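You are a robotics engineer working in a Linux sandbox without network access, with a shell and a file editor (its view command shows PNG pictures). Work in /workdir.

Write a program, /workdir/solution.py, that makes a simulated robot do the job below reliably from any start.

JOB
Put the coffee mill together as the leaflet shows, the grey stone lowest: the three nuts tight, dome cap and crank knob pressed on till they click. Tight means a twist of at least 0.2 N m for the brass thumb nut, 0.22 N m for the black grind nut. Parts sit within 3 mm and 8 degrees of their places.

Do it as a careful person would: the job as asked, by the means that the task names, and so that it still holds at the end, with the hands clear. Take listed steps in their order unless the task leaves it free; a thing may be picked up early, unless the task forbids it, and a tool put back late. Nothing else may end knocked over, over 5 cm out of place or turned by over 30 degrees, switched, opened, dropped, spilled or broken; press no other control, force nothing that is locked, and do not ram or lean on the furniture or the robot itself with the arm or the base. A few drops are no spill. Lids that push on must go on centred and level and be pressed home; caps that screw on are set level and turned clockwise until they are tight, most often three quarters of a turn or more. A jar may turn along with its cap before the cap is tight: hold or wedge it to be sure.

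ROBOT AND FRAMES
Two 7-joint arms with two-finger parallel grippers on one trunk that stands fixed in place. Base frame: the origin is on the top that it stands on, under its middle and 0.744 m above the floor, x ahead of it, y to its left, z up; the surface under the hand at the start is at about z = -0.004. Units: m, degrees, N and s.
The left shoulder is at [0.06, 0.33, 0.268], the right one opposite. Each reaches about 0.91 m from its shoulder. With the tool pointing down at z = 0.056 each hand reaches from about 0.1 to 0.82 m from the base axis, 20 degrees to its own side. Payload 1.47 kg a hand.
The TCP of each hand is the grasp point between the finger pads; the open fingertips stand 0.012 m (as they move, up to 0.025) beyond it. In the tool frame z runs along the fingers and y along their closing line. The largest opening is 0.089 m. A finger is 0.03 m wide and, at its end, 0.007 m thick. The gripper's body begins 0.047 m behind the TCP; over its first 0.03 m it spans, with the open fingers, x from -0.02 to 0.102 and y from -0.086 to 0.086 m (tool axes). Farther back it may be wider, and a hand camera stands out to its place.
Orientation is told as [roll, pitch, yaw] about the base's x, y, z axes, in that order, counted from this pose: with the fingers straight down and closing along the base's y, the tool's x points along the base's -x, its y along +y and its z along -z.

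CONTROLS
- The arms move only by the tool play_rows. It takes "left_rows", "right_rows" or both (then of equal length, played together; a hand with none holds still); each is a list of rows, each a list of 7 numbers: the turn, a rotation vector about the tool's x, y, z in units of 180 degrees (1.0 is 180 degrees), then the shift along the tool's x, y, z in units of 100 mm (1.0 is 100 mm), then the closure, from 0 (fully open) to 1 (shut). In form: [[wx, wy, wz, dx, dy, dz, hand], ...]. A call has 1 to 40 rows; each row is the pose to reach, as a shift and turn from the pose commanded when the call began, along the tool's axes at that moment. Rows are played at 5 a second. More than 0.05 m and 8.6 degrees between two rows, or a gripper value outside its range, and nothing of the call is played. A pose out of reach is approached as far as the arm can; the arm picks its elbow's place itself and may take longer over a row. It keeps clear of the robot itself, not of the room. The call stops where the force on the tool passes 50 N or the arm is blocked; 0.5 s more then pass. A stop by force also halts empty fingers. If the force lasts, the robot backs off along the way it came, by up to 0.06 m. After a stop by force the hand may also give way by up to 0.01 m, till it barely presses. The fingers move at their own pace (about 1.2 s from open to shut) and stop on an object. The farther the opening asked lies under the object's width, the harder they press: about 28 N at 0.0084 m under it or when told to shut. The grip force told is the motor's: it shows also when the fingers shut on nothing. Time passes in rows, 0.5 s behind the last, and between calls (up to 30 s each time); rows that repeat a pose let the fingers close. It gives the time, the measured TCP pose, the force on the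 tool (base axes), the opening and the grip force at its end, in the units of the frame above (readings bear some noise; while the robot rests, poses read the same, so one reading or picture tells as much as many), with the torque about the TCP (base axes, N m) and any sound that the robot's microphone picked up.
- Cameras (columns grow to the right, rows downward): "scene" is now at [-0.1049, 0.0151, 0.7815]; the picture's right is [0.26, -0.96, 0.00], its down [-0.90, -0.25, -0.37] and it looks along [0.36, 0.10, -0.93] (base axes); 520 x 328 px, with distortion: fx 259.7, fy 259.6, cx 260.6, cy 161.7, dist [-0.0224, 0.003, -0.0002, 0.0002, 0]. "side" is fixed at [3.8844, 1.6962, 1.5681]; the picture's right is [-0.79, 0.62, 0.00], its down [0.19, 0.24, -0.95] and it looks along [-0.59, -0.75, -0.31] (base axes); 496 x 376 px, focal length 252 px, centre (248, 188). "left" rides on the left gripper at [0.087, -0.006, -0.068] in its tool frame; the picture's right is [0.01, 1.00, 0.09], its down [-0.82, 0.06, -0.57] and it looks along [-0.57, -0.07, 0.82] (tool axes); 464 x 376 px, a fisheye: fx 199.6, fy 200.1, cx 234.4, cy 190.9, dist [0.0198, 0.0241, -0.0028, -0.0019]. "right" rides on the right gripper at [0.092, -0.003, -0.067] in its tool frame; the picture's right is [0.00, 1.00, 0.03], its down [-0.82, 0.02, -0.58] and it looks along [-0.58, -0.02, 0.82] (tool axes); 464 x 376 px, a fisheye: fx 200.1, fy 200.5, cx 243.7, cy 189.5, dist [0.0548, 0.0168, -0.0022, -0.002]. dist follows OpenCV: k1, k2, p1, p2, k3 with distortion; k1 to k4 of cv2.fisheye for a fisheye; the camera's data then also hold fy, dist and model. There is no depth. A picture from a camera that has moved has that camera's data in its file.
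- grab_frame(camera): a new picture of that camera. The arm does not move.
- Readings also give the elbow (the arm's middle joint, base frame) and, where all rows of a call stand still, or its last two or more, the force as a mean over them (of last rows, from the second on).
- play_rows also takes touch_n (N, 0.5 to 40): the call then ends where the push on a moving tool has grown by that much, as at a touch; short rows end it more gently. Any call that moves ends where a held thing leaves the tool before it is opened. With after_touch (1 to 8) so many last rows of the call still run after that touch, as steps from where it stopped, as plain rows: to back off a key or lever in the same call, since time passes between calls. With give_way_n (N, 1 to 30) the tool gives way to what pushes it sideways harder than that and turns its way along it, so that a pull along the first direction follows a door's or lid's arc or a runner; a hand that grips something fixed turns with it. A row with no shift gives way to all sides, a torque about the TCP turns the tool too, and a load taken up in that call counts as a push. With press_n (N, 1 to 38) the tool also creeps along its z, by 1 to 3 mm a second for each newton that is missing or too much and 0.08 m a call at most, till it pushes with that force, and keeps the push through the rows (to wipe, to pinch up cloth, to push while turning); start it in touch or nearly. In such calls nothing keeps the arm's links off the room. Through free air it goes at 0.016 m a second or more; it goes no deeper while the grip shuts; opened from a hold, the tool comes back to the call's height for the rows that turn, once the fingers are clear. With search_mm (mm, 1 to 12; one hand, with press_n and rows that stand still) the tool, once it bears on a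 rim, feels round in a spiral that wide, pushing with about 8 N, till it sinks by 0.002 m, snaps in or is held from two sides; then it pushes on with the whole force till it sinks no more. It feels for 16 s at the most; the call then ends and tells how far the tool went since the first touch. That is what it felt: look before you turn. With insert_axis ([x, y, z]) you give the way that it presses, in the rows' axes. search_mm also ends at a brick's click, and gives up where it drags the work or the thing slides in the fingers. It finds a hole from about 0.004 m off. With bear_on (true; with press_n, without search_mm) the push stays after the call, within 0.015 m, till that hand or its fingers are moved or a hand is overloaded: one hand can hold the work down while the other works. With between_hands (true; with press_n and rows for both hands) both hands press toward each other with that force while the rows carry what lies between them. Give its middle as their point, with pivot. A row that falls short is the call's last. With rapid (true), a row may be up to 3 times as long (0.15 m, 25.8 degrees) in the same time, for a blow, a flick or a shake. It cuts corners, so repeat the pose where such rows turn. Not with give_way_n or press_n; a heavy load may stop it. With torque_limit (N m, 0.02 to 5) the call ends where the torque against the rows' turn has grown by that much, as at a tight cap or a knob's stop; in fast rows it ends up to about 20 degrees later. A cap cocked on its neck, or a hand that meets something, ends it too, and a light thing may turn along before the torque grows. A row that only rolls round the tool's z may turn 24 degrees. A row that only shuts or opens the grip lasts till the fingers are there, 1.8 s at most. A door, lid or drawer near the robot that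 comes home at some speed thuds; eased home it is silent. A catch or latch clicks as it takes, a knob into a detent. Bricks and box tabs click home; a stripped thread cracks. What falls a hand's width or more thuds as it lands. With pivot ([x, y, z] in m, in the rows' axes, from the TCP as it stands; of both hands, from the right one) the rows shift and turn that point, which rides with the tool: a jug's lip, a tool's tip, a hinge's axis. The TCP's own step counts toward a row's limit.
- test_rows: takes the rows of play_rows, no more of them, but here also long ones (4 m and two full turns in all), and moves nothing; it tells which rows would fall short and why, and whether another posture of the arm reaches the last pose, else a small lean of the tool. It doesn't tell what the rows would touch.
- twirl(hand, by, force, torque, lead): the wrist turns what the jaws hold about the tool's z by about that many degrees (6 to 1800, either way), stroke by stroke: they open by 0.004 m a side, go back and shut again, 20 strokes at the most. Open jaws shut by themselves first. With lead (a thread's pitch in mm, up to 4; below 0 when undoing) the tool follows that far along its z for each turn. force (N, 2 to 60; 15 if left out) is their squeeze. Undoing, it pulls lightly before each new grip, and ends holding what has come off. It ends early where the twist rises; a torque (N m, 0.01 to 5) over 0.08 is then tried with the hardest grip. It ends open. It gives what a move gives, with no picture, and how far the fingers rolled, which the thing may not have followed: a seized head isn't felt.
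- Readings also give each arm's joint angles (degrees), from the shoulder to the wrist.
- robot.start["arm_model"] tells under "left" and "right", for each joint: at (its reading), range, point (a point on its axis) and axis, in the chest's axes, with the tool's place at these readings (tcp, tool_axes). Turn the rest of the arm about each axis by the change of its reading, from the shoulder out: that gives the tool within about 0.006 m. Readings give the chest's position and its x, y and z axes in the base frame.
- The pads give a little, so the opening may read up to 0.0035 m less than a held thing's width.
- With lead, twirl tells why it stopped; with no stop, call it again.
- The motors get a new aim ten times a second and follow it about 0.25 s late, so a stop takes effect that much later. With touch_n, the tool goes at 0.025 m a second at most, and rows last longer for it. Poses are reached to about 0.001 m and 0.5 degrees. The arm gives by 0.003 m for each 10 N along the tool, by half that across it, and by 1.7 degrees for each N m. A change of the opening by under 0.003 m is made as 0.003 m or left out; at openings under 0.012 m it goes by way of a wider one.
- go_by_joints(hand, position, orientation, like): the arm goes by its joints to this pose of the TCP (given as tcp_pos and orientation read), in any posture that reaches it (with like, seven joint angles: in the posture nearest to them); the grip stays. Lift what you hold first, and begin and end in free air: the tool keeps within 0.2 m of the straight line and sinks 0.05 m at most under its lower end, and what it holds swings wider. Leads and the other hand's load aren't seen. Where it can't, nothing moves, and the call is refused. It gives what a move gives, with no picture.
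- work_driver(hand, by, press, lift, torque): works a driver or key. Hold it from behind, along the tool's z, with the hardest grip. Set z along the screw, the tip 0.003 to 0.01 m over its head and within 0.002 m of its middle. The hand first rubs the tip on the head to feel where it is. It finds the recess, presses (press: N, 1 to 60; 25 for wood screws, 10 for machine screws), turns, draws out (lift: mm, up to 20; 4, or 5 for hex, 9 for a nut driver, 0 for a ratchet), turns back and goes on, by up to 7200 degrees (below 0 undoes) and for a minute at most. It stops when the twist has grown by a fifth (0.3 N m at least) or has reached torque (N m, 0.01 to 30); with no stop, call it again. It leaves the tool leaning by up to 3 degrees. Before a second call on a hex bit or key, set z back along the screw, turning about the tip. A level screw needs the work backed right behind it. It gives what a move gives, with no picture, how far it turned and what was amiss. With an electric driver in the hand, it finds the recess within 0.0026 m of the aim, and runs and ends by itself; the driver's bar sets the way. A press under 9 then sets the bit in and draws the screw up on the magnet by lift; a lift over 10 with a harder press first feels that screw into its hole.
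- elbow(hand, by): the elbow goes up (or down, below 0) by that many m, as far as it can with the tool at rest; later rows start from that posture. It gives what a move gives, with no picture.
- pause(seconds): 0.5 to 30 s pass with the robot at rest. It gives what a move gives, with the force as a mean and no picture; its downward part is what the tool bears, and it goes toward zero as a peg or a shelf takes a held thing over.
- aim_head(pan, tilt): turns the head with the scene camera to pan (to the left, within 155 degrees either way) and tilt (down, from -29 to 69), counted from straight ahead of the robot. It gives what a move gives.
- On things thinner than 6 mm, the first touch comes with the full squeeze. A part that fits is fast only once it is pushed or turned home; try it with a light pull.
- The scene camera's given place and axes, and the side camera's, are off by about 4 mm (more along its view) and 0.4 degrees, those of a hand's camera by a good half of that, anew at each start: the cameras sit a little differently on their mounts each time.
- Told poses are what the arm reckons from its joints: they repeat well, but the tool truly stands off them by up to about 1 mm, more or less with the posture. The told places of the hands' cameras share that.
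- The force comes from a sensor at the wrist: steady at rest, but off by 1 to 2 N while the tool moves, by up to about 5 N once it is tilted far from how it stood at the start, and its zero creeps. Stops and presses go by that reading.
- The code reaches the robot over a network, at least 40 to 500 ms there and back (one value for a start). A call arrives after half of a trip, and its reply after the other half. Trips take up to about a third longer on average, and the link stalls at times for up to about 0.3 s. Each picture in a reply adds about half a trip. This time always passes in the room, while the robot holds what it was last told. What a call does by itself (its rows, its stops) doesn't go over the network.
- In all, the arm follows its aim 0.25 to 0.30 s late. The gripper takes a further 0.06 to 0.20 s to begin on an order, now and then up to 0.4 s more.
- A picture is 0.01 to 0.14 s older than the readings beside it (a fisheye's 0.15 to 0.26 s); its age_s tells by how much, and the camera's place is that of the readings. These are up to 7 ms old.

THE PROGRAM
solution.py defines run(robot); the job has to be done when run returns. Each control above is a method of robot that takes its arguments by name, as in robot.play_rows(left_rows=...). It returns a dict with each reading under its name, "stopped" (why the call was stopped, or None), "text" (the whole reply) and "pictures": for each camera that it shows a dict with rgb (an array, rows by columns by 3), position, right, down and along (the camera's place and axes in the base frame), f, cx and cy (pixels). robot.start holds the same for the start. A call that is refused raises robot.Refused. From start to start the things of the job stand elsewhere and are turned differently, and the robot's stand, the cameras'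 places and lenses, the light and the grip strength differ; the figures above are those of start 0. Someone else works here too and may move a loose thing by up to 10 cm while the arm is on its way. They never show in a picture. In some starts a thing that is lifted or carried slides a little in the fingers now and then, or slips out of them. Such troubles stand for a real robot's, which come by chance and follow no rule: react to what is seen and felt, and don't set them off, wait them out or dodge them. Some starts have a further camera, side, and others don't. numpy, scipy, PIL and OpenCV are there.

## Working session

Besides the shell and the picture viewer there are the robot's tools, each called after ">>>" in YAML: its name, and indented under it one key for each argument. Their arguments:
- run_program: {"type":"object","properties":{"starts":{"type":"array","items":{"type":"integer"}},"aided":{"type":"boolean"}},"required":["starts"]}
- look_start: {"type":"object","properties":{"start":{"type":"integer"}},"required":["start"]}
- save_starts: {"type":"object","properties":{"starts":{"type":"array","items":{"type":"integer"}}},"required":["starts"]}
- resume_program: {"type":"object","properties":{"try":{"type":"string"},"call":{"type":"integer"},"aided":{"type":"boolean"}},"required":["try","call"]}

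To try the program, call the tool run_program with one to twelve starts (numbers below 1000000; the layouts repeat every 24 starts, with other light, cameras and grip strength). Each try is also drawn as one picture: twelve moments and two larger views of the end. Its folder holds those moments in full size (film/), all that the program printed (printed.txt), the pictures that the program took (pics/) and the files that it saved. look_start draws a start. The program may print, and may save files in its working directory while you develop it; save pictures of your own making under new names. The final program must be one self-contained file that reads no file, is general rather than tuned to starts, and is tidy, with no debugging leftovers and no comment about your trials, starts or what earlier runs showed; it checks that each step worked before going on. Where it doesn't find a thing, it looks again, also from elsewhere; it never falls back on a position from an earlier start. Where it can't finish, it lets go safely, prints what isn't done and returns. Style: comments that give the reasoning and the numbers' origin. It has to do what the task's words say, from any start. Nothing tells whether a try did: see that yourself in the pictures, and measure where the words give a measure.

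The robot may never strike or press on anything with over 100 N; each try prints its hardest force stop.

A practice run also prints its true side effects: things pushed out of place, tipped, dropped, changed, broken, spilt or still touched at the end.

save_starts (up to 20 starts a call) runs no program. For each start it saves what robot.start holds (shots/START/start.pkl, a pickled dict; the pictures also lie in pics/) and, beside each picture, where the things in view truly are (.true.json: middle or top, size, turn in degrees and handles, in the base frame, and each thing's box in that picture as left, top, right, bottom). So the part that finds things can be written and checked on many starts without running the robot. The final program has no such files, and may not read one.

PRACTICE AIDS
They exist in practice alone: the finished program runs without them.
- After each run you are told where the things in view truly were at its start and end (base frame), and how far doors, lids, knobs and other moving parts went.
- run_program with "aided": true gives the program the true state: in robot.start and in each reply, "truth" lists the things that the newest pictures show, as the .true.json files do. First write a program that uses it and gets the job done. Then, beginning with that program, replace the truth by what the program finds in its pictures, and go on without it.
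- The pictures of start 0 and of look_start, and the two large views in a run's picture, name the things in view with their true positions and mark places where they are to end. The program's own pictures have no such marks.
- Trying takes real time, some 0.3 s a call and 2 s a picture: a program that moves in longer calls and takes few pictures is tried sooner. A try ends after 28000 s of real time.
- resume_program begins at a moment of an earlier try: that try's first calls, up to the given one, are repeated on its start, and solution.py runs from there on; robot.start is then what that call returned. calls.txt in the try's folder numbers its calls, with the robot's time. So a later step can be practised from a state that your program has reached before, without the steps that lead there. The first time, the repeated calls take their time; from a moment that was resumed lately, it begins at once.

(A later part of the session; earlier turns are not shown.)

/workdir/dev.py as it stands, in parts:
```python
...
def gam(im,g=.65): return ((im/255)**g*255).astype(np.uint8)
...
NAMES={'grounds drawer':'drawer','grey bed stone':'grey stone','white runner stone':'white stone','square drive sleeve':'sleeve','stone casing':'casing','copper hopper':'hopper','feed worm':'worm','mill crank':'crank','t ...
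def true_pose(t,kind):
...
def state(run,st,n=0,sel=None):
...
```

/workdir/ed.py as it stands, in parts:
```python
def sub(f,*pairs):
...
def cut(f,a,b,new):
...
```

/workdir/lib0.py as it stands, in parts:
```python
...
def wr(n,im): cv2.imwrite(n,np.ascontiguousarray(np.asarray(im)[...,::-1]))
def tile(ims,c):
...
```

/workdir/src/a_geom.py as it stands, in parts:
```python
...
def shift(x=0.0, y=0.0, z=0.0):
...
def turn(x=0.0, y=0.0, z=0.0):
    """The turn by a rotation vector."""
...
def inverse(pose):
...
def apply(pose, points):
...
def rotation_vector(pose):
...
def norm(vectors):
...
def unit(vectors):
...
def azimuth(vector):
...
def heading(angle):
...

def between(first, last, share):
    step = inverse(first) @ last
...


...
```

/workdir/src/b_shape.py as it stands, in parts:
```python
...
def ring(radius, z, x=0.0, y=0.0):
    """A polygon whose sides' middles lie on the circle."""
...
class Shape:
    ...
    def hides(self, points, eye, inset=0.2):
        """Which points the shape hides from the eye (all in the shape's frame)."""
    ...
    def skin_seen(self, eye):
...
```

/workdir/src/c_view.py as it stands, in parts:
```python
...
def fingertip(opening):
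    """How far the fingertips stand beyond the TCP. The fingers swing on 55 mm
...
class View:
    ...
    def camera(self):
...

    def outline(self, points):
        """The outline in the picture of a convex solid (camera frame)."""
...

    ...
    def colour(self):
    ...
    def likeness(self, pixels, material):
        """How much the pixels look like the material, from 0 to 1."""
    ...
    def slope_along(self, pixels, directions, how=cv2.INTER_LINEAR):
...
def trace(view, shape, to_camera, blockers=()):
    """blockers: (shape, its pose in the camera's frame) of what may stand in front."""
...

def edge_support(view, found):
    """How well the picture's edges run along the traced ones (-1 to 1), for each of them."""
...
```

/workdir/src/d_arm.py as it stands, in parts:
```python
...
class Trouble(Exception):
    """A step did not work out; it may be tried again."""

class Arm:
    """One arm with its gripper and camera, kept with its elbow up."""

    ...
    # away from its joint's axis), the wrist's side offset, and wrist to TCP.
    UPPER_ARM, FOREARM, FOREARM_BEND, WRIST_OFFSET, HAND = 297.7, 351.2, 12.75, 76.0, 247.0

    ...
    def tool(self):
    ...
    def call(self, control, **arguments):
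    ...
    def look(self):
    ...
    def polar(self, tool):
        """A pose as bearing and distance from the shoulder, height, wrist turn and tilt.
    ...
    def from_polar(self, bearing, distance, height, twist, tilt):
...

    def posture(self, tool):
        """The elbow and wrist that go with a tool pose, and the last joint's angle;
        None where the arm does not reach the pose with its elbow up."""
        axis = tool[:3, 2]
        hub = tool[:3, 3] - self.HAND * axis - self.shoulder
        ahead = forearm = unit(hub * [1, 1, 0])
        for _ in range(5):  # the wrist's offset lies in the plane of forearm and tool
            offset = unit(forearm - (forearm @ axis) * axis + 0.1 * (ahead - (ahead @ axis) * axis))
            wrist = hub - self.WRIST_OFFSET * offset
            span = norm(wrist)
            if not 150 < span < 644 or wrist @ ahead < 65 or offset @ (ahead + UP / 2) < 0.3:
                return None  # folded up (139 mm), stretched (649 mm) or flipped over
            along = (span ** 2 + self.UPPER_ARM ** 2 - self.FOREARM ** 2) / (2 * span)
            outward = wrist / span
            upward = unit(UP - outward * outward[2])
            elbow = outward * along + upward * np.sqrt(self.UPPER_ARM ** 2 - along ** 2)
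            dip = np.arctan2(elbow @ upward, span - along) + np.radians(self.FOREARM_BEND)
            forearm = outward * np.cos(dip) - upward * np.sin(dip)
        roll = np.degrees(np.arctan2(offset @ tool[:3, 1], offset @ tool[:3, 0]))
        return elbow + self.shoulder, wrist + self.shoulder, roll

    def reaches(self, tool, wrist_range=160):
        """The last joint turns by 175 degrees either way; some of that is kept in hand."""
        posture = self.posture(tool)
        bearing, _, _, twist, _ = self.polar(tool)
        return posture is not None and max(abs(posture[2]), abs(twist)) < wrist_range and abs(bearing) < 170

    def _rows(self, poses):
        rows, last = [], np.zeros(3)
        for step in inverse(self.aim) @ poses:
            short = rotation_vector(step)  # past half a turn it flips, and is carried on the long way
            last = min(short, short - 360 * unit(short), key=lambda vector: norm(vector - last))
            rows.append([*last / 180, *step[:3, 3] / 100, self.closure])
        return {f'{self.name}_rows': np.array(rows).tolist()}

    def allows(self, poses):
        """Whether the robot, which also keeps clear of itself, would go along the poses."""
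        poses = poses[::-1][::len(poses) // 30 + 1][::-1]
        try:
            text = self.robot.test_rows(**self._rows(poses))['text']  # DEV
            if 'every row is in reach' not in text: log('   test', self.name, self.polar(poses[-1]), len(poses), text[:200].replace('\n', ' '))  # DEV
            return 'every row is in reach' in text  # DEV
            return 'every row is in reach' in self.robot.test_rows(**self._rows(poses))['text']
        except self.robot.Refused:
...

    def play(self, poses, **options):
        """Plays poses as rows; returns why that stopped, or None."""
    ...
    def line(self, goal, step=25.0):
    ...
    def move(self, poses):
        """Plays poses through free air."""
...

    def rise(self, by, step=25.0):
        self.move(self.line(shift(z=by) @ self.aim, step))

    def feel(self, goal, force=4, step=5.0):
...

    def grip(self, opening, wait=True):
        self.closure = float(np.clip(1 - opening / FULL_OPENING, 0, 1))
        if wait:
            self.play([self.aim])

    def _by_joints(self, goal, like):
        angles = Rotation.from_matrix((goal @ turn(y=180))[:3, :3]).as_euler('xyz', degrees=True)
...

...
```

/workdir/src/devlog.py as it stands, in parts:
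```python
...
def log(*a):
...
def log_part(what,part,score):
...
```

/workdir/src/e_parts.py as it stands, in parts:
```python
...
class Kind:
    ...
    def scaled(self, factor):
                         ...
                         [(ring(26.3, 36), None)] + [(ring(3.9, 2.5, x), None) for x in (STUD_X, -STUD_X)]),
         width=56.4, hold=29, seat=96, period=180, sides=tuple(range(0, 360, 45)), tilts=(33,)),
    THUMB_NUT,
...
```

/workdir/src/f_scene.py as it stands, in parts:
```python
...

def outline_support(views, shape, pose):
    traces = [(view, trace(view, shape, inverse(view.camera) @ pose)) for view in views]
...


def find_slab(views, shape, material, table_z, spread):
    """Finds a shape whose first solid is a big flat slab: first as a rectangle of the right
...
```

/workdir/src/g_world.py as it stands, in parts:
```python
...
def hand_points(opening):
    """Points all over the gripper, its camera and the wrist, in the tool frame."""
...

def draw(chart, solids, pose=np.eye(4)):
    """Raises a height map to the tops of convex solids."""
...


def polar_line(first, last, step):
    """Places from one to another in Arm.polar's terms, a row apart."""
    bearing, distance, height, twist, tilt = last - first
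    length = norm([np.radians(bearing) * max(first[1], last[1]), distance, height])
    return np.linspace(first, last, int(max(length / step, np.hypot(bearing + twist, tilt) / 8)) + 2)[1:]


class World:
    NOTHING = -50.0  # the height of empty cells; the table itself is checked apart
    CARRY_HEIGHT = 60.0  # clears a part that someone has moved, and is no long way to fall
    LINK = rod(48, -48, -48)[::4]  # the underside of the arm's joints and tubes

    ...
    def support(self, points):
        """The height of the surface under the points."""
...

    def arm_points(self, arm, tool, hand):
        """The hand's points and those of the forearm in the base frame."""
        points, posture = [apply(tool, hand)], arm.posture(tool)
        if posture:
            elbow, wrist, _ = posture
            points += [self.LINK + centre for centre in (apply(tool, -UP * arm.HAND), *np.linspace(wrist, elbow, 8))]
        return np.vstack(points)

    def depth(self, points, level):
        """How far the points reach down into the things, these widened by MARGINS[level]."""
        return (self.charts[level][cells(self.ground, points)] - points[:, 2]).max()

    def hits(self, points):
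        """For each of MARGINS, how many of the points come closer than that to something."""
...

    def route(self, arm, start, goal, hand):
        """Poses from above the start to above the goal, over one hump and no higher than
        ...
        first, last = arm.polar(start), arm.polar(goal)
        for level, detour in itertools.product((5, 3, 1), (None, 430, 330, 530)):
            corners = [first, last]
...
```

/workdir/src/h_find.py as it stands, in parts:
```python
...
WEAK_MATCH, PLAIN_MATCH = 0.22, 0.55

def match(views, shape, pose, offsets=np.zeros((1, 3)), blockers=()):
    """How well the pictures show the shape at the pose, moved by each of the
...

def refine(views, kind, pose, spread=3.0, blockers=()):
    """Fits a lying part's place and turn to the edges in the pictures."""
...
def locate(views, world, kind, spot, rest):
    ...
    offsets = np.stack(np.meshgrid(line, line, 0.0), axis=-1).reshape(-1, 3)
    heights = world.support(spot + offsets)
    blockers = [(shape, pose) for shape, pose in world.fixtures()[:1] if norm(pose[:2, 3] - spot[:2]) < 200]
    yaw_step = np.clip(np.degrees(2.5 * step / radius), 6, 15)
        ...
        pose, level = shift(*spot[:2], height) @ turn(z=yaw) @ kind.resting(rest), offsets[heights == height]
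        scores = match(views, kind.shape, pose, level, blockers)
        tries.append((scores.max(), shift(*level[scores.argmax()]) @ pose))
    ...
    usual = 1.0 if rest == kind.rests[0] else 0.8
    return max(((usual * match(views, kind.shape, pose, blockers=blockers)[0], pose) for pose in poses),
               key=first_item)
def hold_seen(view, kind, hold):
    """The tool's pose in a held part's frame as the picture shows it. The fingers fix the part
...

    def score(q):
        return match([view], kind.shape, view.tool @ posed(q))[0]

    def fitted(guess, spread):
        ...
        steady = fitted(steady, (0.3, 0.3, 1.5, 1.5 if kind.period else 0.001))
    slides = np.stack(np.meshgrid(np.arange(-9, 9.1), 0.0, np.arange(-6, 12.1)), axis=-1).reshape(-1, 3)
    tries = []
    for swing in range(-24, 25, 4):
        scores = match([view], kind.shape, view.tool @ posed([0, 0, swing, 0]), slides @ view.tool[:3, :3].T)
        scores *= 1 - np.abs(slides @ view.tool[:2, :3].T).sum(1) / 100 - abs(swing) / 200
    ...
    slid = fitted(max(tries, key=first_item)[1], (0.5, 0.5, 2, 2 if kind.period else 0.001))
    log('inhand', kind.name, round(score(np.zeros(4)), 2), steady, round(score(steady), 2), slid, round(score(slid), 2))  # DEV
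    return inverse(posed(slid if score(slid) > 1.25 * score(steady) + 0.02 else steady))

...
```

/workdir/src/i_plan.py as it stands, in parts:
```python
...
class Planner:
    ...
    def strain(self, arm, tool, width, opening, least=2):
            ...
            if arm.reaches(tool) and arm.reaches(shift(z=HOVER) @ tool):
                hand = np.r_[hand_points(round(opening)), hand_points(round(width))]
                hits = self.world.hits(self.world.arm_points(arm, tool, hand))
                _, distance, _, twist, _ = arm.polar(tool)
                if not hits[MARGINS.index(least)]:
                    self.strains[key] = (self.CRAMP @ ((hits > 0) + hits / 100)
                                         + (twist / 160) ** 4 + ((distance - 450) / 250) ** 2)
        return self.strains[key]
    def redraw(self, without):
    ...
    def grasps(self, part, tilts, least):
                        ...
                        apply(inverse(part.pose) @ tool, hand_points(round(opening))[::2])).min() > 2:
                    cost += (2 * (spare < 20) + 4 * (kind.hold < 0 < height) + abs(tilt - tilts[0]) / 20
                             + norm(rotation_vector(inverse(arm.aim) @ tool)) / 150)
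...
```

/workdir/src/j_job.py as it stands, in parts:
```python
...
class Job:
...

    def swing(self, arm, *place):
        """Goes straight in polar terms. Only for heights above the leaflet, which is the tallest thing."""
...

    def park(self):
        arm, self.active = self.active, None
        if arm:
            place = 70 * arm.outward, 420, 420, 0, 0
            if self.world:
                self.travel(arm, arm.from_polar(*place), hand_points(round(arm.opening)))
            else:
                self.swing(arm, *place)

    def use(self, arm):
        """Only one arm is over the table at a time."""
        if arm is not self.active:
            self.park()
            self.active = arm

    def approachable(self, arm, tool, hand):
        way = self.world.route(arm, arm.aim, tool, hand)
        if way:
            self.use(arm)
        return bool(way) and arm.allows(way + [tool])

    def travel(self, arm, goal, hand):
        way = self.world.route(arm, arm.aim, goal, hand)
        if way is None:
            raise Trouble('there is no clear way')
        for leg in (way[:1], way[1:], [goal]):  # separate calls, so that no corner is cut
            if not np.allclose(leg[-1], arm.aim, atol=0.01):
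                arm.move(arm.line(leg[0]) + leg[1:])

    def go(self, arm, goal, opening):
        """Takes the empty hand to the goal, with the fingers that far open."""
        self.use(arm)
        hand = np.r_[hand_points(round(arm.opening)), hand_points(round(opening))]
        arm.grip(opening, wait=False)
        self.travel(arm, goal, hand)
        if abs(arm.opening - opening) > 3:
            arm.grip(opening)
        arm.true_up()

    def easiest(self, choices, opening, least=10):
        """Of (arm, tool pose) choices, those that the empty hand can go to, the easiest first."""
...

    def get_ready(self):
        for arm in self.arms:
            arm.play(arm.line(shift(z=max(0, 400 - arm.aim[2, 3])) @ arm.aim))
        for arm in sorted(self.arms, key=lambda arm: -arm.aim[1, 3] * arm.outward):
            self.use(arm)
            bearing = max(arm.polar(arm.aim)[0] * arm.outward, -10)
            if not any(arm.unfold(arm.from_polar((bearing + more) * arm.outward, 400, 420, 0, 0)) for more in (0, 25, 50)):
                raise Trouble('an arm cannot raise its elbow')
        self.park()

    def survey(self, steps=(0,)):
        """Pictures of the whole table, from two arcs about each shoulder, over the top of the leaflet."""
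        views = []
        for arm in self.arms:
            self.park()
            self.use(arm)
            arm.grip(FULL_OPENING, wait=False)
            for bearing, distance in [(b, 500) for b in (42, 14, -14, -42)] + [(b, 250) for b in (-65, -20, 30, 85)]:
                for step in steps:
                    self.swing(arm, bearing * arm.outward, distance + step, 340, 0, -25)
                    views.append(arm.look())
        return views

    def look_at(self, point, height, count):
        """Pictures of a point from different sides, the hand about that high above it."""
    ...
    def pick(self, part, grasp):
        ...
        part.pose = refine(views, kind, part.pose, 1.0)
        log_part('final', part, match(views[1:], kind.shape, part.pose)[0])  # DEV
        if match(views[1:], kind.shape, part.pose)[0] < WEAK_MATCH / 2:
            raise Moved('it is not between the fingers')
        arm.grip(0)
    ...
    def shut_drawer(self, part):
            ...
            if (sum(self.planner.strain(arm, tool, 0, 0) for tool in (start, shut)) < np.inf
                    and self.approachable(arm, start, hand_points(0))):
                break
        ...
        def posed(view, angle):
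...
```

```bash
cd /workdir && cp -r src src_028 && cat ed.py && python - <<'E'
from ed import *
cut('d_arm','    def posture(self, tool):','    def _rows(self','''    def posture(self, tool):
        """The joint angles that go with a tool pose, and the places of the upper arm's end,
        the elbow and the wrist. None where the arm does not reach the pose with its elbow up."""
        axis = tool[:3, 2]
        hub = tool[:3, 3] - self.HAND * axis - self.shoulder
        ahead = forearm = unit(hub * [1, 1, 0])
        for _ in range(5):  # the wrist's offset lies in the plane of forearm and tool
            offset = unit(forearm - (forearm @ axis) * axis + 0.1 * (ahead - (ahead @ axis) * axis))
            wrist = hub - self.WRIST_OFFSET * offset
            span = norm(wrist)
            if not 150 < span < 644 or wrist @ ahead < 65 or offset @ (ahead + UP / 2) < 0.3:
                return None  # folded up (139 mm), stretched (649 mm) or flipped over
            along = (span ** 2 + self.UPPER_ARM ** 2 - self.FOREARM ** 2) / (2 * span)
            outward = wrist / span
            upward = unit(UP - outward * outward[2])
            elbow = outward * along + upward * np.sqrt(self.UPPER_ARM ** 2 - along ** 2)
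            dip = np.arctan2(elbow @ upward, span - along) + np.radians(self.FOREARM_BEND)
            forearm = outward * np.cos(dip) - upward * np.sin(dip)
        hinge, wrist_hinge = heading(azimuth(wrist) + 90), np.cross(offset, axis)
        lean = angle_about(hinge, UP, elbow) - self.UPPER_ARM_BEND
        angles = np.array([-azimuth(wrist), lean, 0, angle_about(hinge, UP, forearm) % 360 - lean,
                           -angle_about(forearm, hinge, wrist_hinge), angle_about(wrist_hinge, forearm, axis),
                           -angle_about(axis, offset, tool[:3, 0])])
        angles[::2] *= self.outward  # the arms are mirror images
        corner = 293 * (UP * np.cos(np.radians(lean)) + heading(azimuth(wrist)) * np.sin(np.radians(lean)))
        return angles, self.shoulder + [corner, elbow, wrist]

    def reaches(self, tool, wrist_range=160):
        """The last joint turns by 175 degrees either way; some of that is kept in hand."""
        posture = self.posture(tool)
        bearing, _, _, twist, _ = self.polar(tool)
        return posture is not None and max(abs(posture[0][6]), abs(twist)) < wrist_range and abs(bearing) < 170

''')
sub('d_arm','UPPER_ARM, FOREARM, FOREARM_BEND, WRIST_OFFSET, HAND = 297.7, 351.2, 12.75, 76.0, 247.0','UPPER_ARM, UPPER_ARM_BEND, FOREARM, FOREARM_BEND = 297.7, 10.16, 351.2, 12.75\n    WRIST_OFFSET, HAND = 76.0, 247.0',
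 "return 'every row is in reach' in text  # DEV","return 'would meet' not in text  # DEV",
 "return 'every row is in reach' in self.robot","return 'would meet' not in self.robot",
 '"""Whether the robot, which also keeps clear of itself, would go along the poses."""','"""Whether the robot finds that it would keep clear of itself along the poses."""')
s=open('src/d_arm.py').read()
s=s[:s.index('    def _by_joints')]+'''    def hop(self, goal):
        """Goes by the joints, with the elbow straight above the arm's line. Over many rows the
        elbow would drift aside and down; and this is absolute, where rows are relative."""
        orientation = Rotation.from_matrix((goal @ turn(y=180))[:3, :3]).as_euler('xyz', degrees=True)
        try:
            stopped = self.call('go_by_joints', hand=self.name, position=(goal[:3, 3] / 1000).tolist(),
                                orientation=orientation.tolist(), like=self.posture(goal)[0].tolist())
        except self.robot.Refused as refusal:
            raise Trouble(refusal) from None
        self.aim = self.tool if stopped else goal
        if stopped:
            raise Trouble(stopped)
'''
open('src/d_arm.py','w').write(s)
sub('a_geom','def between(','''def angle_about(axis, first, second):
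    """The turn about a unit axis that takes one vector across it to another."""
    return float(np.degrees(np.arctan2(np.linalg.det([axis, first, second]), first @ second)))


def between(''')
E
cat > t7.py <<'E'
from t_post import *
rng=np.random.default_rng(0)
for name in('left','right'):
    a=FA(name); E=[]
    for _ in range(1500):
        pl=[rng.uniform(-100,100),rng.uniform(150,800),rng.uniform(20,450),rng.uniform(-160,160),rng.choice([0,33,-25,15,-45])]
        t=a.from_polar(*pl)
        if a.reaches(t):
            q=a.posture(t)[0]; P,AX,tcp=fk(name,q)
            m=AM[name]; R=np.eye(3)
            for at,ax,x in zip(m['at'],m['axis'],q): R=R@Rotation.from_rotvec(np.radians(x-at)*np.array(ax)).as_matrix()
            R=R@np.array(m['tool_axes']).T
            E.append([norm(tcp-t[:3,3]),np.degrees(Rotation.from_matrix(R.T@t[:3,:3]).magnitude()),*pl,*q])
    E=np.array(E); print(name,len(E),np.percentile(E[:,:2],[50,90,99],axis=0).round(1).tolist(),E[E[:,0].argmax()].round().tolist())
E
python t7.py
```

```text
def sub(f,*pairs):
    p=f'/workdir/src/{f}.py'; s=open(p).read()
    for a,b in zip(pairs[::2],pairs[1::2]):
        assert s.count(a)==1,(f,s.count(a),a); s=s.replace(a,b)
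    open(p,'w').write(s)
def cut(f,a,b,new):
    p=f'/workdir/src/{f}.py'; s=open(p).read(); i=s.index(a); j=s.index(b,i) if b else len(s)
    open(p,'w').write(s[:i]+new+s[j:])
left 1071 [[0.5, 0.3], [6.1, 1.8], [15.3, 3.7]] [67.0, 16.0, -37.0, 395.0, 233.0, -9.0, -45.0, 22.0, -34.0, 0.0, 169.0, -25.0, -5.0, 8.0]
right 1056 [[0.5, 0.3], [6.1, 1.7], [14.5, 3.6]] [32.0, 8.0, -14.0, 493.0, 252.0, -2.0, -45.0, -2.0, -13.0, -0.0, 146.0, 53.0, -6.0, -44.0]
```

```bash
cd /workdir && python - <<'E'
from ed import *
cut('g_world','def polar_line(','class World:','''def hops(first, last):
    """Places from one to another in Arm.polar's terms. They lie so close that a move
    by the joints from each to the next keeps within about 15 mm of the line."""
    bearing, distance, _, twist, tilt = np.abs(last - first)
    count = max(bearing / 60, distance / 150, tilt / 36, twist * max(abs(first[4]), abs(last[4])) / 1600)
    return np.linspace(first, last, int(count) + 2)[1:]


''')
cut('g_world','    def arm_points(','    def depth(','''    def arm_points(self, arm, tool, hand):
        """The hand's points and those of the arm beyond its own shoulder, in the base frame."""
        posture = arm.posture(tool)
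        if not posture:
            return apply(tool, hand)
        corner, elbow, wrist = posture[1]
        centres = np.vstack([np.linspace(arm.shoulder, corner, 7), np.linspace(elbow, wrist, 8),
                             apply(tool, -UP * arm.HAND)])
        links = (centres[:, None] + self.LINK).reshape(-1, 3)
        return np.r_[apply(tool, hand), links[norm((links - arm.shoulder)[:, :2]) > 90]]

''')
cut('g_world','    def route(',None,'''    def floor(self, arm, place, hand, level):
        """The least height at which the hand passes a place."""
        points = self.arm_points(arm, arm.from_polar(*place), hand)
        return place[2] + max(self.depth(points, level) + 25, self.table_z + self.CARRY_HEIGHT - points[:, 2].min())

    def routes(self, arm, start, goal, hand):
        """Ways from above the start to above the goal, each over one hump and
        no higher than needed; those with the widest margin come first."""
        first, last = arm.polar(start), arm.polar(goal)
        for level, detour in itertools.product((5, 3), (None, 430, 330, 530)):
            corners = [first, last]
            if detour:
                corners[1:1] = [np.r_[end[0], detour, end[2:]] for end in corners]
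            way = np.vstack([first, *map(hops, corners, corners[1:])])
            way[:, 2] = min(first[2], last[2])
            needed = [max(self.floor(arm, place, hand, level) for place in polar_line(*ends))
                      for ends in zip(way, way[1:])]
            needed = np.maximum([first[2], *needed], [*needed, last[2]])
            way[:, 2] = np.minimum(np.maximum.accumulate(needed), np.maximum.accumulate(needed[::-1])[::-1])
            if way[:, 2].max() < 480 and all(arm.reaches(arm.from_polar(*place), 174) for place in way[1:]):
                yield way
''')
sub('g_world','def hops(','''def polar_line(first, last):
    """Places from one to another in Arm.polar's terms, 25 mm and 10 degrees apart."""
    bearing, distance, _, twist, tilt = last - first
    length = np.hypot(np.radians(bearing) * max(first[1], last[1]), distance)
    return np.linspace(first, last, int(max(length / 25, np.hypot(bearing + twist, tilt) / 10)) + 2)


def hops(''',"CARRY_HEIGHT = 60.0  # clears a part that someone has moved, and is no long way to fall","CARRY_HEIGHT = 45.0  # over the bare table")
E
cat > t7.py <<'E'
from t_post import *
from dev import state
rng=np.random.default_rng(0)
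def fkT(name,q):
    m=AM[name]; R=np.eye(3)
    for at,ax,x in zip(m['at'],m['axis'],q): R=R@Rotation.from_rotvec(np.radians(x-at)*np.array(ax)).as_matrix()
    T=np.eye(4); T[:3,:3]=R@np.array(m['tool_axes']).T; T[:3,3]=fk(name,q)[2]; return T
def ik(a,t):
    q=a.posture(t)[0].copy()
    e=lambda q:(lambda T:np.r_[T[:3,3],4*np.degrees(Rotation.from_matrix(T[:3,:3]).as_rotvec())])(inverse(t)@fkT(a.name,q))
    for _ in range(3):
        e0=e(q); J=np.array([e(q+d*.1)-e0 for d in np.eye(7)]).T*10; q-=np.linalg.pinv(J)@e0
    return q
if __name__=='__main__':
    _,_,w=state(28,108,0,[]); w.redraw(); a=FA('left'); H=hand_points(60); O=[]
    while len(O)<70:
        pl=[[rng.uniform(-80,40),rng.uniform(150,800),rng.uniform(80,250),rng.uniform(-160,160),rng.choice([0,0,33,-25,-45])] for _ in 'ab']; T=[a.from_polar(*p) for p in pl]
        if not all(a.reaches(t) and not w.hits(w.arm_points(a,t,H))[1] for t in T): continue
        way=next(w.routes(a,*T,H),None)
        if way is None: print('none',np.round(pl).tolist()); continue
        if not a.reaches(a.from_polar(*way[0]),174): print('rise',way.round().tolist()[:2]); continue
        Q=[ik(a,a.from_polar(*p)) for p in way]; worst=-999; low=999
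        for q0,q1 in zip(Q,Q[1:]):
            for q in np.linspace(q0,q1,9):
                p=apply(fkT(a.name,q),H); worst=max(worst,w.depth(p,1)); low=min(low,p[:,2].min()-w.table_z)
        O.append([len(way)-1,worst,low,*pl[0],*pl[1]])
    O=np.array(O); print(O[:,0].mean(),np.sort(O[:,1])[-8:].round(),np.sort(O[:,2])[:8].round()); print(O[O[:,1].argmax()].round().tolist(),O[O[:,2].argmin()].round().tolist())
    Q=[ik(a,a.from_polar(*p)) for p in([-42,540,340,0,-25],[-65,265,340,0,-25])]; print([fkT('left',q)[2,3].round() for q in np.linspace(*Q,5)],Q[1].round())
E
python t7.py
```

```text
rise [[-70.0, 578.0, 241.0, -41.0, 33.0], [-60.0, 542.0, 258.0, -2.0, 25.0]]
none [[34.0, 387.0, 153.0, -68.0, -45.0], [-57.0, 397.0, 192.0, 132.0, -45.0]]
2.7857142857142856 [-32. -32. -30. -30. -27. -27. -26. -25.] [56. 59. 63. 65. 67. 69. 69. 72.]
[3.0, -25.0, 137.0, -51.0, 326.0, 144.0, 141.0, -25.0, -28.0, 344.0, 246.0, -43.0, 0.0] [3.0, -50.0, 56.0, 32.0, 680.0, 80.0, 114.0, 33.0, 8.0, 264.0, 227.0, 13.0, 0.0]
[np.float64(340.0), np.float64(367.0), np.float64(375.0), np.float64(365.0), np.float64(340.0)] [ 65. -66.  -0. 153.   0.  68.  -0.]
```

```bash
cd /workdir && python - <<'E'
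from ed import *
sub('g_world',"itertools.product((5, 3), (None","itertools.product((5, 3, 1), (None",
 "[np.r_[end[0], detour, end[2:]] for end in corners]","[np.r_[end[0], detour, end[2:4], max(end[4], -25)] for end in corners]",
 '''            if way[:, 2].max() < 480 and all(arm.reaches(arm.from_polar(*place), 174) for place in way[1:]):
                yield way
''','''            poses = [shift(z=way[0, 2] - first[2]) @ start] + [arm.from_polar(*place) for place in way[1:]]
            if way[:, 2].max() < 480 and all(arm.reaches(pose, 174) or np.allclose(pose, start) for pose in poses):
                yield poses
''')
# polar_line moves to the arm, which needs it for its test
cut('g_world','def polar_line(','def hops(','')
sub('d_arm','class Arm:','''def polar_line(first, last, step):
    """Places from one to another in Arm.polar's terms, a step or 0.4 degrees to its mm apart."""
    bearing, distance, height, twist, tilt = last - first
    length = norm([np.radians(bearing) * max(first[1], last[1]), distance, height])
    return np.linspace(first, last, int(max(length, np.hypot(bearing + twist, tilt) / 0.4) / step) + 2)


class Arm:''',
"        poses = poses[::-1][::len(poses) // 30 + 1][::-1]\n",
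'''        corners = [self.polar(pose) for pose in poses]
        places = np.vstack([polar_line(*ends, 50)[1:] for ends in zip(corners, corners[1:])])
        poses = [self.from_polar(*place) for place in places[::-(len(places) // 40 + 1)][::-1]]
''')
sub('g_world','polar_line(*ends))','polar_line(*ends, 25))')
sub('i_plan','''                                         + (twist / 160) ** 4 + ((distance - 450) / 250) ** 2)''','''                                         + (twist / 160) ** 4 + ((distance - 450) / 250) ** 2 + (45 / elbow) ** 6)''',
"_, distance, _, twist, _ = arm.polar(tool)","(_, distance, _, twist, _), elbow = arm.polar(tool), arm.posture(tool)[0][3]",
"                hand = np.r_[hand_points(round(opening)), hand_points(round(width))]","                # The map is too coarse for the spindle between fingers less than 20 mm apart.\n                hand = np.r_[hand_points(round(opening)), hand_points(round(max(width, 20)))]",
"4 * (kind.hold < 0 < height)","20 * (kind.hold < 0 < height)")
sub('e_parts',"width=56.4, hold=29, seat=96, period=180, sides=tuple(range(0, 360, 45)), tilts=(33,)),","width=55.2, hold=29, seat=96, period=180, sides=tuple(range(0, 360, 36)), tilts=(33,)),  # ten flats")
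cut('j_job','    def swing(','    def easiest(','''    def park(self):
        arm = self.active
        if arm:
            goal = arm.from_polar(70 * arm.outward, 420, 420, 0, 0)
            if self.world:
                self.travel(arm, goal, hand_points(round(arm.opening)))
            else:
                arm.hop(goal)
        self.active = None

    def use(self, arm):
        """Only one arm is over the table at a time."""
        if arm is not self.active:
            self.park()
            self.active = arm

    def way_to(self, arm, goal, hand):
        """A way that is clear of the things and of the robot itself, or None."""
        for way in itertools.islice(self.world.routes(arm, arm.aim, goal, hand), 3):
            self.use(arm)
            if arm.allows([arm.aim, *way, goal]):
                return way
        return None

    def travel(self, arm, goal, hand, opening=None):
        way = self.way_to(arm, goal, hand)
        if way is None:
            log('noway', arm.name, arm.polar(arm.aim), arm.polar(goal), len(list(self.world.routes(arm, arm.aim, goal, hand))))  # DEV
            raise Trouble('there is no clear way')
        arm.go_straight(way[0])
        for pose in way[1:]:
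            arm.hop(pose)
        if opening is not None and abs(arm.opening - opening) > 3:
            arm.grip(opening)
        arm.go_straight(goal)

    def go(self, arm, goal, opening):
        """Takes the empty hand to the goal, with the fingers that far open."""
        self.use(arm)
        self.travel(arm, goal, empty_hand(arm.opening, opening), opening)

''')
sub('d_arm','''    def rise(self, by, step=25.0):
        self.move(self.line(shift(z=by) @ self.aim, step))
''','''    def go_straight(self, goal, step=25.0):
        if not np.allclose(goal, self.aim, atol=0.01):
            self.move(self.line(goal, step))

    def rise(self, by, step=25.0):
        self.go_straight(shift(z=by) @ self.aim, step)
''','''    def grip(self, opening, wait=True):
        self.closure = float(np.clip(1 - opening / FULL_OPENING, 0, 1))
        if wait:
            self.play([self.aim])
''','''    def grip(self, opening):
        self.closure = float(np.clip(1 - opening / FULL_OPENING, 0, 1))
        self.play([self.aim])
''')
sub('g_world','def draw(','''def empty_hand(*openings):
    return np.vstack([hand_points(opening) for opening in {round(opening) for opening in openings}])


def draw(''')
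import re
for f in('j_job','i_plan'):
    s=open(f'src/{f}.py').read()
    s=s.replace("np.r_[hand_points(round(opening)), hand_points(round(max(width, 20)))]","empty_hand(opening, max(width, 20))")
    s=re.sub(r'hand_points\(round\(([^()]*)\)\)',r'empty_hand(\1)',s).replace('hand_points(0)','empty_hand(0)')
    s=re.sub(r'arm\.move\(arm\.line\((.*)\)\)$',r'arm.go_straight(\1)',s,flags=re.M)
    s=s.replace('approachable','way_to')
    open(f'src/{f}.py','w').write(s)
cut('j_job','    def get_ready(','    def look_at(','''    def get_ready(self):
        for arm in self.arms:
            arm.play(arm.line(shift(z=max(0, 400 - arm.aim[2, 3])) @ arm.aim))
        for arm in sorted(self.arms, key=lambda arm: -arm.aim[1, 3] * arm.outward):
            self.use(arm)
            for bearing in max(arm.polar(arm.aim)[0] * arm.outward, -10) + np.array([0, 25, 50]):
                with suppress(Trouble):
                    arm.hop(arm.from_polar(bearing * arm.outward, 400, 420, 0, 0))
                    break

    def survey(self, steps=(0,)):
        """Pictures of the whole table, from two arcs about each shoulder, over the top of the leaflet."""
        views = []
        for arm in self.arms:
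            self.park()
            self.use(arm)
            arm.grip(FULL_OPENING)
            for bearing, distance in [(b, 500) for b in (42, 14, -14, -42)] + [(b, 265) for b in (-65, -20, 30, 85)]:
                for step in steps:
                    arm.hop(arm.from_polar(bearing * arm.outward, distance + step, 340, 0, -25))
                    views.append(arm.look())
        return views

''')
sub('j_job','''        log_part('final', part, match(views[1:], kind.shape, part.pose)[0])  # DEV
        if match(views[1:], kind.shape, part.pose)[0] < WEAK_MATCH / 2:
''','''        log_part('final', part, outline_support(views[1:], kind.shape, part.pose))  # DEV
        # From so low only its edges tell: they come to 0.35 and more, and without it to about 0.1.
        if outline_support(views[1:], kind.shape, part.pose) < 0.25:
''',"self.way_to(arm, tool, empty_hand(opening))","self.way_to(arm, tool, empty_hand(arm.opening, opening))")
cut('f_scene','def outline_support(','def find_slab(','')
cut('c_view','def edge_support(',None,'''def outline_support(views, shape, pose, offsets=np.zeros(3), blockers=()):
    """How well the pictures' edges run along the shape's (-1 to 1), with the pose moved by each of the offsets."""
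    total, count = 0.0, 4.0
    for view in views:
        back = inverse(view.camera)
        found = trace(view, shape, back @ pose, [(other, back @ where) for other, where in blockers])
        pixels = found.pixels + view.slides(pose[:3, 3], offsets)
        across = view.slope_along(pixels, found.normals) ** 2
        along = view.slope_along(pixels, found.normals[:, ::-1] * [1, -1]) ** 2
        total = total + (across - along) / (across + along + EDGE_SLOPE ** 2) @ found.weights
        count += found.weights.sum()
    return total / count
''')
sub('c_view','    def outline(self','''    def slides(self, point, offsets):
        """How far what is about a point moves in the picture when it moves by each of the offsets."""
        return (self.pixels(point + offsets) - self.pixels(point))[..., None, :]

    def outline(self''')
cut('h_find','def match(','def refine(','''def colour_support(views, shape, pose, offsets, blockers):
    """The share of the shape's surface that has its colour, with the pose moved by each of the offsets."""
    total, count = 0.0, 1.0
    for view in views:
        index = shape.skin_seen(apply(inverse(pose), view.camera[:3, 3]))
        points = apply(pose, shape.skin[index])
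        pixels = view.pixels(points)
        # Steel mirrors the light above; its flanks show whatever is around.
        free = view.free(pixels) & ((shape.material[index] != 'steel') | (shape.skin_normal[index] @ pose[2, :3] > 0.9))
        for other, where in blockers:
            free &= ~other.hides(apply(inverse(where), points), apply(inverse(where), view.camera[:3, 3]))
        for material in set(shape.material) - {None}:
            chosen = pixels[free & (shape.material[index] == material)]
            total = total + view.likeness(chosen + view.slides(pose[:3, 3], offsets), material).sum(-1)
            count += len(chosen)
    # Where steel mirrors the hand instead of the light, its edges alone have to do.
    return np.maximum(total / count, 0.37 * ('steel' in shape.material))


def match(*sight, offsets=np.zeros(3), blockers=()):
    """How well pictures show a shape at a pose, by its edges and its colour."""
    return np.maximum(outline_support(*sight, offsets, blockers), 0) * colour_support(*sight, offsets, blockers)


''')
sub('h_find',"match(views, kind.shape, pose, level, blockers)","match(views, kind.shape, pose, offsets=level, blockers=blockers)",
 "match(views, kind.shape, pose, blockers=blockers)[0]","match(views, kind.shape, pose, blockers=blockers)",
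 "match([view], kind.shape, view.tool @ posed(q))[0]","outline_support([view], kind.shape, view.tool @ posed(q))",
 "scores = match([view], kind.shape,","scores = outline_support([view], kind.shape,",
 "    heights = world.support(spot + offsets)\n",'''    # A part can overhang the edge of what it lies on, but not reach into something beside it.
    heights = world.support(spot + offsets)
    fits = world.support(spot + offsets + ring(0.4 * kind.width, 0)[::4, None]).max(0) == heights
    offsets, heights = (offsets[fits], heights[fits]) if fits.any() else (offsets, heights)
''')
E
head -22 src/a_geom.py; cat t1.py; grep -n "outline_support" src/*.py | grep -v def | cut -c1-140 | head -8
```

```text
import copy
import itertools
from dataclasses import dataclass, replace
from functools import cached_property, lru_cache

import cv2
import numpy as np
from scipy import ndimage
from scipy.spatial import ConvexHull
from scipy.spatial.transform import Rotation

# ----------------------------------------------------------------------------
# Poses: 4 x 4 matrices. Lengths are mm and angles degrees throughout; only the
# class Arm and the class View convert from and to the robot's metres.
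# ----------------------------------------------------------------------------

UP = np.array([0.0, 0.0, 1.0])


def shift(x=0.0, y=0.0, z=0.0):
    pose = np.eye(4)
    pose[:3, 3] = x, y, z
from dev import *
from h_find import *
import sys
def evaluate(V,W,st,s,show=True):
    T=[t for t in lib0.truth_of(st%24) if t['name'] in NAMES]
    W.loose=[Part(k.scaled(s)) for k in KINDS]; W.redraw(); out=[]
    for p in sorted(W.loose,key=lambda p:-np.prod(np.ptp(p.kind.shape.points,axis=0)[:2])):
        q,p.pose=search(V,W,p.kind)
        if p.pose is None: out.append(p.kind.name+' NONE'); continue
        tp=[Part(p.kind,true_pose(t,p.kind)) for t in T if NAMES[t['name']]==p.kind.name]
        d=lambda pose:min(norm(Part(p.kind,pose).middle-t.middle) for t in tp)
        t=min(tp,key=lambda t:norm(t.middle-p.middle)); rival=max([r[0] for r in L.results if r[1] is not None and d(r[1])>12]+[0])
        dy=wrap(azimuth(p.pose[:3,1])-azimuth(t.pose[:3,1]),(p.kind.period or 1e-3) if lean_of(t.pose)<20 else 360)
        bad=d(p.pose)>5 or abs(lean_of(p.pose)-lean_of(t.pose))>10 or (abs(dy)>10 and p.kind.period!=90)
        out.append(f"{p.kind.name[:6]} {q*100:.0f}/{rival*100:.0f}"+(f" BAD(d{d(p.pose):.0f} l{lean_of(p.pose):.0f} y{dy:.0f})" if bad else ''))
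    print(st,', '.join(out))
def scene(run,st):
    import gzip,os
    V,arms=loadv(run,range(32),start=st); V=V[:32]; A_=list(arms.values()); f=f'runs/{run:03d}_start{st}/state0.pkl'
    q,M,s=find_slab(V[::2],BODY,'dark',-4,(15,15,4,5,.04))
    if os.path.exists(f):
        w,X,_=pickle.load(gzip.open(f)); M,s=w.mill,w.scale
        for a,x in zip(A_,X): a.mount,a.mill=x
    else: s=calibrate(nearest_views(V[::2],M[:3,3],8),A_,M,s,{a:{100:-8,104:-6,113:-7.5}[st]+192*s for a in A_}); M=A_[0].mill
    W=World(V,M,s); W.board=find_board(V[::2],BOARD.scaled(s),W.table_z); W.redraw(); return V,W
if __name__=='__main__':
  for a in sys.argv[1:]:
    run,st=map(int,a.split(':')); t0=time.time(); V,W=scene(run,st); t1=time.time()
    evaluate(V[::2],W,st,W.scale); print(round(t1-t0),round(time.time()-t1))
src/f_scene.py:115:            results.append((outline_support(near, shape, posed(q)), posed(q) @ zoom(1 / (1 + q[4])), 1 + q[4]))
src/h_find.py:32:    return np.maximum(outline_support(*sight, offsets, blockers), 0) * colour_support(*sight, offsets, blockers)
src/h_find.py:99:        return outline_support([view], kind.shape, view.tool @ posed(q))
src/h_find.py:111:        scores = outline_support([view], kind.shape, view.tool @ posed([0, 0, swing, 0]), slides @ view.tool[:3, :3].T)
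src/j_job.py:233:        log_part('final', part, outline_support(views[1:], kind.shape, part.pose))  # DEV
src/j_job.py:235:        if outline_support(views[1:], kind.shape, part.pose) < 0.25:
src/j_job.py:470:            outline_support([view], crank.kind.shape, posed(view, angle)) for view in views))
```

```bash
cd /workdir && python - <<'E'
from ed import *
sub('a_geom','import copy\nimport itertools\n','import copy  # DEV\nimport itertools\nfrom contextlib import suppress\n')
s=open('t1.py').read()
s=s.replace("    import gzip,os\n","    V,_,W=state(run,st,0,range(32)); return V[:32],W\n    import gzip,os\n").replace("out.append(f\"{p.kind.name[:6]} {q*100","(bad or rival>.6*q or q<.3) and out.append(f\"{p.kind.name[:6]} {q*100").replace("; print(round(t1-t0),round(time.time()-t1))","")
open('t1.py','w').write(s)
E
grep -n "copy\." src/[a-j]_*.py | head -3; grep -n "def ring" -A3 src/*.py; grep -n "def true_pose" -A8 dev.py
cat > t8.py <<'E'
# hold_seen on the arrival pictures, with the true hold disturbed
from dev import *
from j_job import *
import re,sys,h_find
h_find.log=lambda *a:None
rng=np.random.default_rng(1); res={}
for a in sys.argv[1:]:
    run,st=map(int,a.split(':'))
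    lines=open(f'runs/{run:03d}_start{st}/log.txt').read().split('\n')
    sel=[(int(lines[i-1].split()[2]),re.match(r'inhand (.*?) -?\d',l)[1]) for i,l in enumerate(lines) if l.startswith('inhand')]
    V,arms,w=state(run,st,0,[s for s,_ in sel]); seen=set()
    for i,name in sel:
        v=V[i]; kind=next(p.kind for p in w.loose if p.kind.name==name)
        T=[t for t in v.d['truth'] if NAMES.get(t['name'])==name]
        if not T or (name=='drawer' and name in seen): continue
        seen.add(name); t=min(T,key=lambda t:norm(np.array(t['centre'])*1000-v.tool[:3,3]))
        if t['tilt']>3: continue
        held=inverse(v.tool)@true_pose(t,kind); held[1,3]=0; c=UP*kind.height/2; o=[]
        pinch=shift(z=fingertip(kind.width)-5)
        for k in range(3):
            d=rng.uniform(-1,1,3)*[6,5,10]*(k>0); d[1]=-abs(d[1])
            wrong=shift(d[0],0,d[1])@pinch@turn(y=d[2])@inverse(pinch)@held
            got=inverse(hold_seen(v,kind,inverse(wrong))); e=norm(apply(got,c)-apply(held,c)); r=abs(rotation_vector(inverse(held)@got)[:2]).max()
            o.append('.' if e<2.5 and r<4 else f'({e:.0f},{r:.0f}|{norm(d[:2]):.0f},{abs(d[2]):.0f})')
        res.setdefault(name,[]).append(''.join(o)); V[i]=None
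for k,v in res.items(): print(k,*v)
E
(python t8.py 28:100 28:103 28:108 28:113 28:118 27:109 > /tmp/t8.txt 2>&1 &) ; python t1.py 28:100 28:103 28:104 28:108 28:113 28:115 28:118 27:109; cat /tmp/t8.txt
```

```text
src/b_shape.py:99:        other = copy.copy(self)
src/f_scene.py:155:    unmasked = [copy.copy(view) for view in views]
src/b_shape.py:8:def ring(radius, z, x=0.0, y=0.0):
src/b_shape.py-9-    """A polygon whose sides' middles lie on the circle."""
src/b_shape.py-10-    count = int(np.clip(4 * round(radius / 2), 16, 48))
src/b_shape.py-11-    angles = (np.arange(count) + 0.5) * 2 * np.pi / count
78:def true_pose(t,kind):
79-    p=kind.shape.points; mid=(p.min(0)+p.max(0))/2
80-    return shift(*np.array(t['centre'])*1000)@turn(z=t['yaw']+(180 if t['tilt']>20 else 0))@turn(y=t['tilt'])@shift(*-mid)
81-def state(run,st,n=0,sel=None):
82-    import gzip,g_world
83-    w,X,_=pickle.load(gzip.open(f'/workdir/runs/{run:03d}_start{st}/state{n}.pkl')); V,arms=loadv(run,sel,st)
84-    for k,x in zip(('left','right'),X):
85-        if k in arms: arms[k].mount,arms[k].mill=x
86-    return V,arms,w
100 thumb  42/27 BAD(d5 l0 y95), sleeve 31/31 BAD(d428 l0 y6)
103 worm 47/29
104 
108 
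113 sleeve 24/24 BAD(d551 l90 y8)
115 spacer 19/19 BAD(d88 l90 y-0), sleeve 18/13
118 sleeve 32/27
109 
crank .(5,2|6,2)(4,4|4,1) .(5,1|6,8)(5,2|5,3) .(4,3|5,6)(1,5|2,6) .(3,0|3,1). .(4,1|4,3). .(4,7|4,9)(5,10|5,6) ..(4,2|4,3)
drawer ... ... .(4,3|7,1). ... .(8,12|3,8)(11,5|2,4) ..(4,3|6,3)
grey stone ... ..(3,1|5,2) ... ... ... .(3,1|5,10).
sleeve .(4,2|4,2)(6,8|4,8) .(9,1|6,6)(3,0|1,9) ..(4,5|6,4) ... .(4,0|4,2)(4,5|6,5)
white stone .(3,0|5,7). .(6,2|6,10). ... ..(5,4|7,7) .(4,9|5,3)(2,7|2,8)
casing ..(6,7|5,6) ... ... ..(5,3|3,5) .(4,2|1,9).
hopper .(5,1|6,1). ..(3,1|4,1) .(5,1|6,8)(6,1|6,3) .(3,1|5,9). ... ...
thumb nut .(5,3|4,6)(8,4|7,0) ... .(6,3|5,8)(6,3|5,8) ..(5,7|5,8) .(6,3|6,3)(11,11|4,1) .(4,3|3,1)(6,3|5,2) ..(7,3|5,7) .(7,1|7,7). ... ..(5,1|3,8) ..(3,0|4,0)
worm .(4,2|6,7)(5,2|4,4) .(11,2|6,2)(9,1|5,2) .(7,2|7,9)(4,7|5,3) ..(5,1|6,6) ...
washer .(6,3|6,5)(3,2|4,2) .(7,3|5,1)(3,2|3,2) .(4,1|5,5)(4,3|5,5) ..(7,3|5,5)
spacer ... .(7,3|7,4)(10,0|6,7) .(7,2|7,6)(6,1|7,10) .(4,1|3,6). .(11,5|6,4)(4,0|4,4)
grind nut .(10,13|3,2)(11,19|6,6) .(3,2|2,8). .(8,3|7,8)(4,4|3,6) .(6,3|5,5)(8,5|6,6) ..(9,29|7,8)
cap .(5,1|3,7)(7,2|6,4) .(5,2|5,6)(6,1|5,3) ..(9,2|4,6) .(5,1|4,2)(8,1|7,5) .(7,1|7,7).
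knob .(7,3|4,5)(5,9|4,9) ..(7,1|6,5) ..(12,2|4,4) .(7,2|4,2)(3,0|1,9) .(3,7|3,7)(5,5|6,7) ..(9,1|6,5)
```

```bash
cd /workdir && python - <<'E'
from ed import *
sub('a_geom','import copy  # DEV','import copy')
sub('h_find','''    # Where steel mirrors the hand instead of the light, its edges alone have to do.
    return np.maximum(total / count, 0.37 * ('steel' in shape.material))
''','''    # From close by, steel may mirror the hand instead of the light; then its edges alone have to do.
    close = norm(views[-1].camera[:3, 3] - pose[:3, 3]) < 330
    return np.maximum(total / count, 0.37 * (close and 'steel' in shape.material))
''')
cut('h_find','    slides = np.stack(np.meshgrid(np.arange(-9','    log(\'inhand','''    nudges = np.stack(np.meshgrid([-1, 0, 1], 0.0, [-1, 0, 1]), axis=-1).reshape(-1, 3)
    tries = []
    for guess in itertools.product(range(-6, 7, 3), range(-3, 13, 3), range(-20, 21, 4), [0]):
        scores = outline_support([view], kind.shape, view.tool @ posed(guess), nudges @ view.tool[:3, :3].T)
        guess += np.r_[nudges[scores.argmax(), ::2], 0, 0]
        tries.append((scores.max() * odds(guess), guess))
    slid = max((fitted(guess, (0.5, 0.5, 2, 2 if kind.period else 0.001))
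                for _, guess in sorted(tries, key=first_item)[-4:]), key=score)
''')
sub('h_find','''    def score(q):
        return outline_support([view], kind.shape, view.tool @ posed(q))
''','''    def odds(q):  # a part rather slides down than aside
        return 1 - norm(view.tool[:2, ::2] @ q[:2]) / 80 - abs(q[2]) / 120

    def score(q):
        return outline_support([view], kind.shape, view.tool @ posed(q)) * odds(q)
''',"1.25 * score(steady) + 0.02","score(steady) + 0.1")
s=open('t8.py').read().replace("d[1]=-abs(d[1])","d[1]=-abs(d[1])\n            if k==1: d[:2]=v.tool[2,:3:2]*rng.uniform(3,8); d[2]/=2").replace("f'({e:.0f},{r:.0f}|{norm(d[:2]):.0f},{abs(d[2]):.0f})'","f'({e:.0f},{r:.0f})'")
open('t8.py','w').write(s)
E
time python t8.py 28:100 28:103 28:108 28:113 28:118 27:109
```

```text
crank ... ..(3,0) ... .(3,1)(3,0) ... ... ...
drawer ... ..(3,1) ... ... ... ...
grey stone ... ... ..(3,1) ... ... ...
sleeve ... ... ..(4,1) .(3,2)(5,2) ...
white stone ... ..(8,3) ... ... .(3,3)(3,3)
casing ... ... ... ..(4,5) ...
hopper ... ... ... ... ... ...
thumb nut .(4,3). .(3,0). .(3,1). ... ... ..(5,3) ..(6,3) .(3,0)(4,0) ... (6,2)(7,2)(4,1) .(4,1)(5,1)
worm ... ..(7,2) .(8,4)(11,4) ... ..(5,1)
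washer ..(8,4) ... ... ..(4,3)
spacer ..(3,2) ..(7,0) ..(3,1) ... ..(3,3)
grind nut .(12,2)(5,12) (8,4)(6,3)(7,4) (6,2)(7,2)(7,2) .(6,4). (7,3)(7,3)(5,2)
cap .(3,1)(5,1) ..(4,3) .(3,0)(4,1) ... ..(5,2)
knob .(3,0). ... .(5,0)(3,8) ... ... ..(4,1)
real	0m41.687s
user	0m41.709s
sys	0m0.148s
```

```bash
cd /workdir && grep -n "def overlay" -A8 dev.py | head -12; cat > t9.py <<'E'
from dev import *
from j_job import *
import re,sys
ims=[]
for a in sys.argv[2:]:
    run,st=map(int,a.split(':')); name=sys.argv[1]
    lines=open(f'runs/{run:03d}_start{st}/log.txt').read().split('\n')
    sel=[int(lines[i-1].split()[2]) for i,l in enumerate(lines) if l.startswith('inhand '+name)][:1]
    V,arms,w=state(run,st,0,sel); v=V[sel[0]]; kind=next(k for k in KINDS if k.name==name).scaled(w.scale)
    t=min([t for t in v.d['truth'] if NAMES.get(t['name'])==name],key=lambda t:norm(np.array(t['centre'])*1000-v.tool[:3,3]))
    held=inverse(v.tool)@true_pose(t,kind); held[1,3]=0; got=inverse(hold_seen(v,kind,inverse(held)))
    c=v.pixels(apply(v.tool@held,UP*7)).astype(int)-40; im=cv2.resize(gam(gam(v.rgb))[c[1]:c[1]+80,c[0]:c[0]+80],None,fx=4,fy=4,interpolation=cv2.INTER_CUBIC)
    for h,col in((held,(0,255,0)),(got,(255,0,0))):
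        for p in trace(v,kind.shape,inverse(v.arm.mount)@h).pixels: cv2.circle(im,tuple(((p-c+.5)*4).astype(int).tolist()),1,col,-1)
    ims.append(im)
wr('v/a.png',tile(ims,len(ims)))
E
python t9.py 'grind nut' 28:100 28:108 28:113 27:109
```

```text
19:def overlay(view,items,n=390,pad=1.25,full=False):
20-    """items: (shape,to_camera,blockers)"""
21-    tr=[trace(view,*it) for it in items]; px=np.vstack([t.pixels for t in tr]+[np.zeros((0,2))])
22-    if full or len(px)<2: c=np.array(view.rgb.shape[1::-1])/2; h=c[0]
23-    else: c=(px.min(0)+px.max(0))/2; h=max((px.max(0)-px.min(0)).max()/2*pad,14)
24-    k=n/2/h; M=np.array([[k,0,n/2-k*c[0]],[0,k,n/2-k*c[1]]])
25-    im=gam(cv2.warpAffine(view.rgb,M,(n,n),flags=cv2.INTER_CUBIC))
26-    m=cv2.warpAffine(view.valid,M,(n,n),flags=0); im[(m>0)&(cv2.erode(m,np.ones((3,3)))==0)]=(0,0,255)
27-    for q in px: cv2.circle(im,tuple(((q*k+M[:,2])*16).round().astype(int)),16,(0,255,0),-1,cv2.LINE_AA,4)
inhand grind nut 0.59 [0. 0. 0. 0.] 0.59 [ -3.47  -1.87 -13.61   0.  ] 0.62
inhand grind nut 0.48 [0. 0. 0. 0.] 0.48 [-4.82  3.92 -2.2  -0.  ] 0.64
inhand grind nut 0.56 [0. 0. 0. 0.] 0.56 [-4.99  4.52 -4.27  0.  ] 0.59
inhand grind nut 0.46 [0. 0. 0. 0.] 0.46 [-5.59  4.23 -3.59 -0.  ] 0.6
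```

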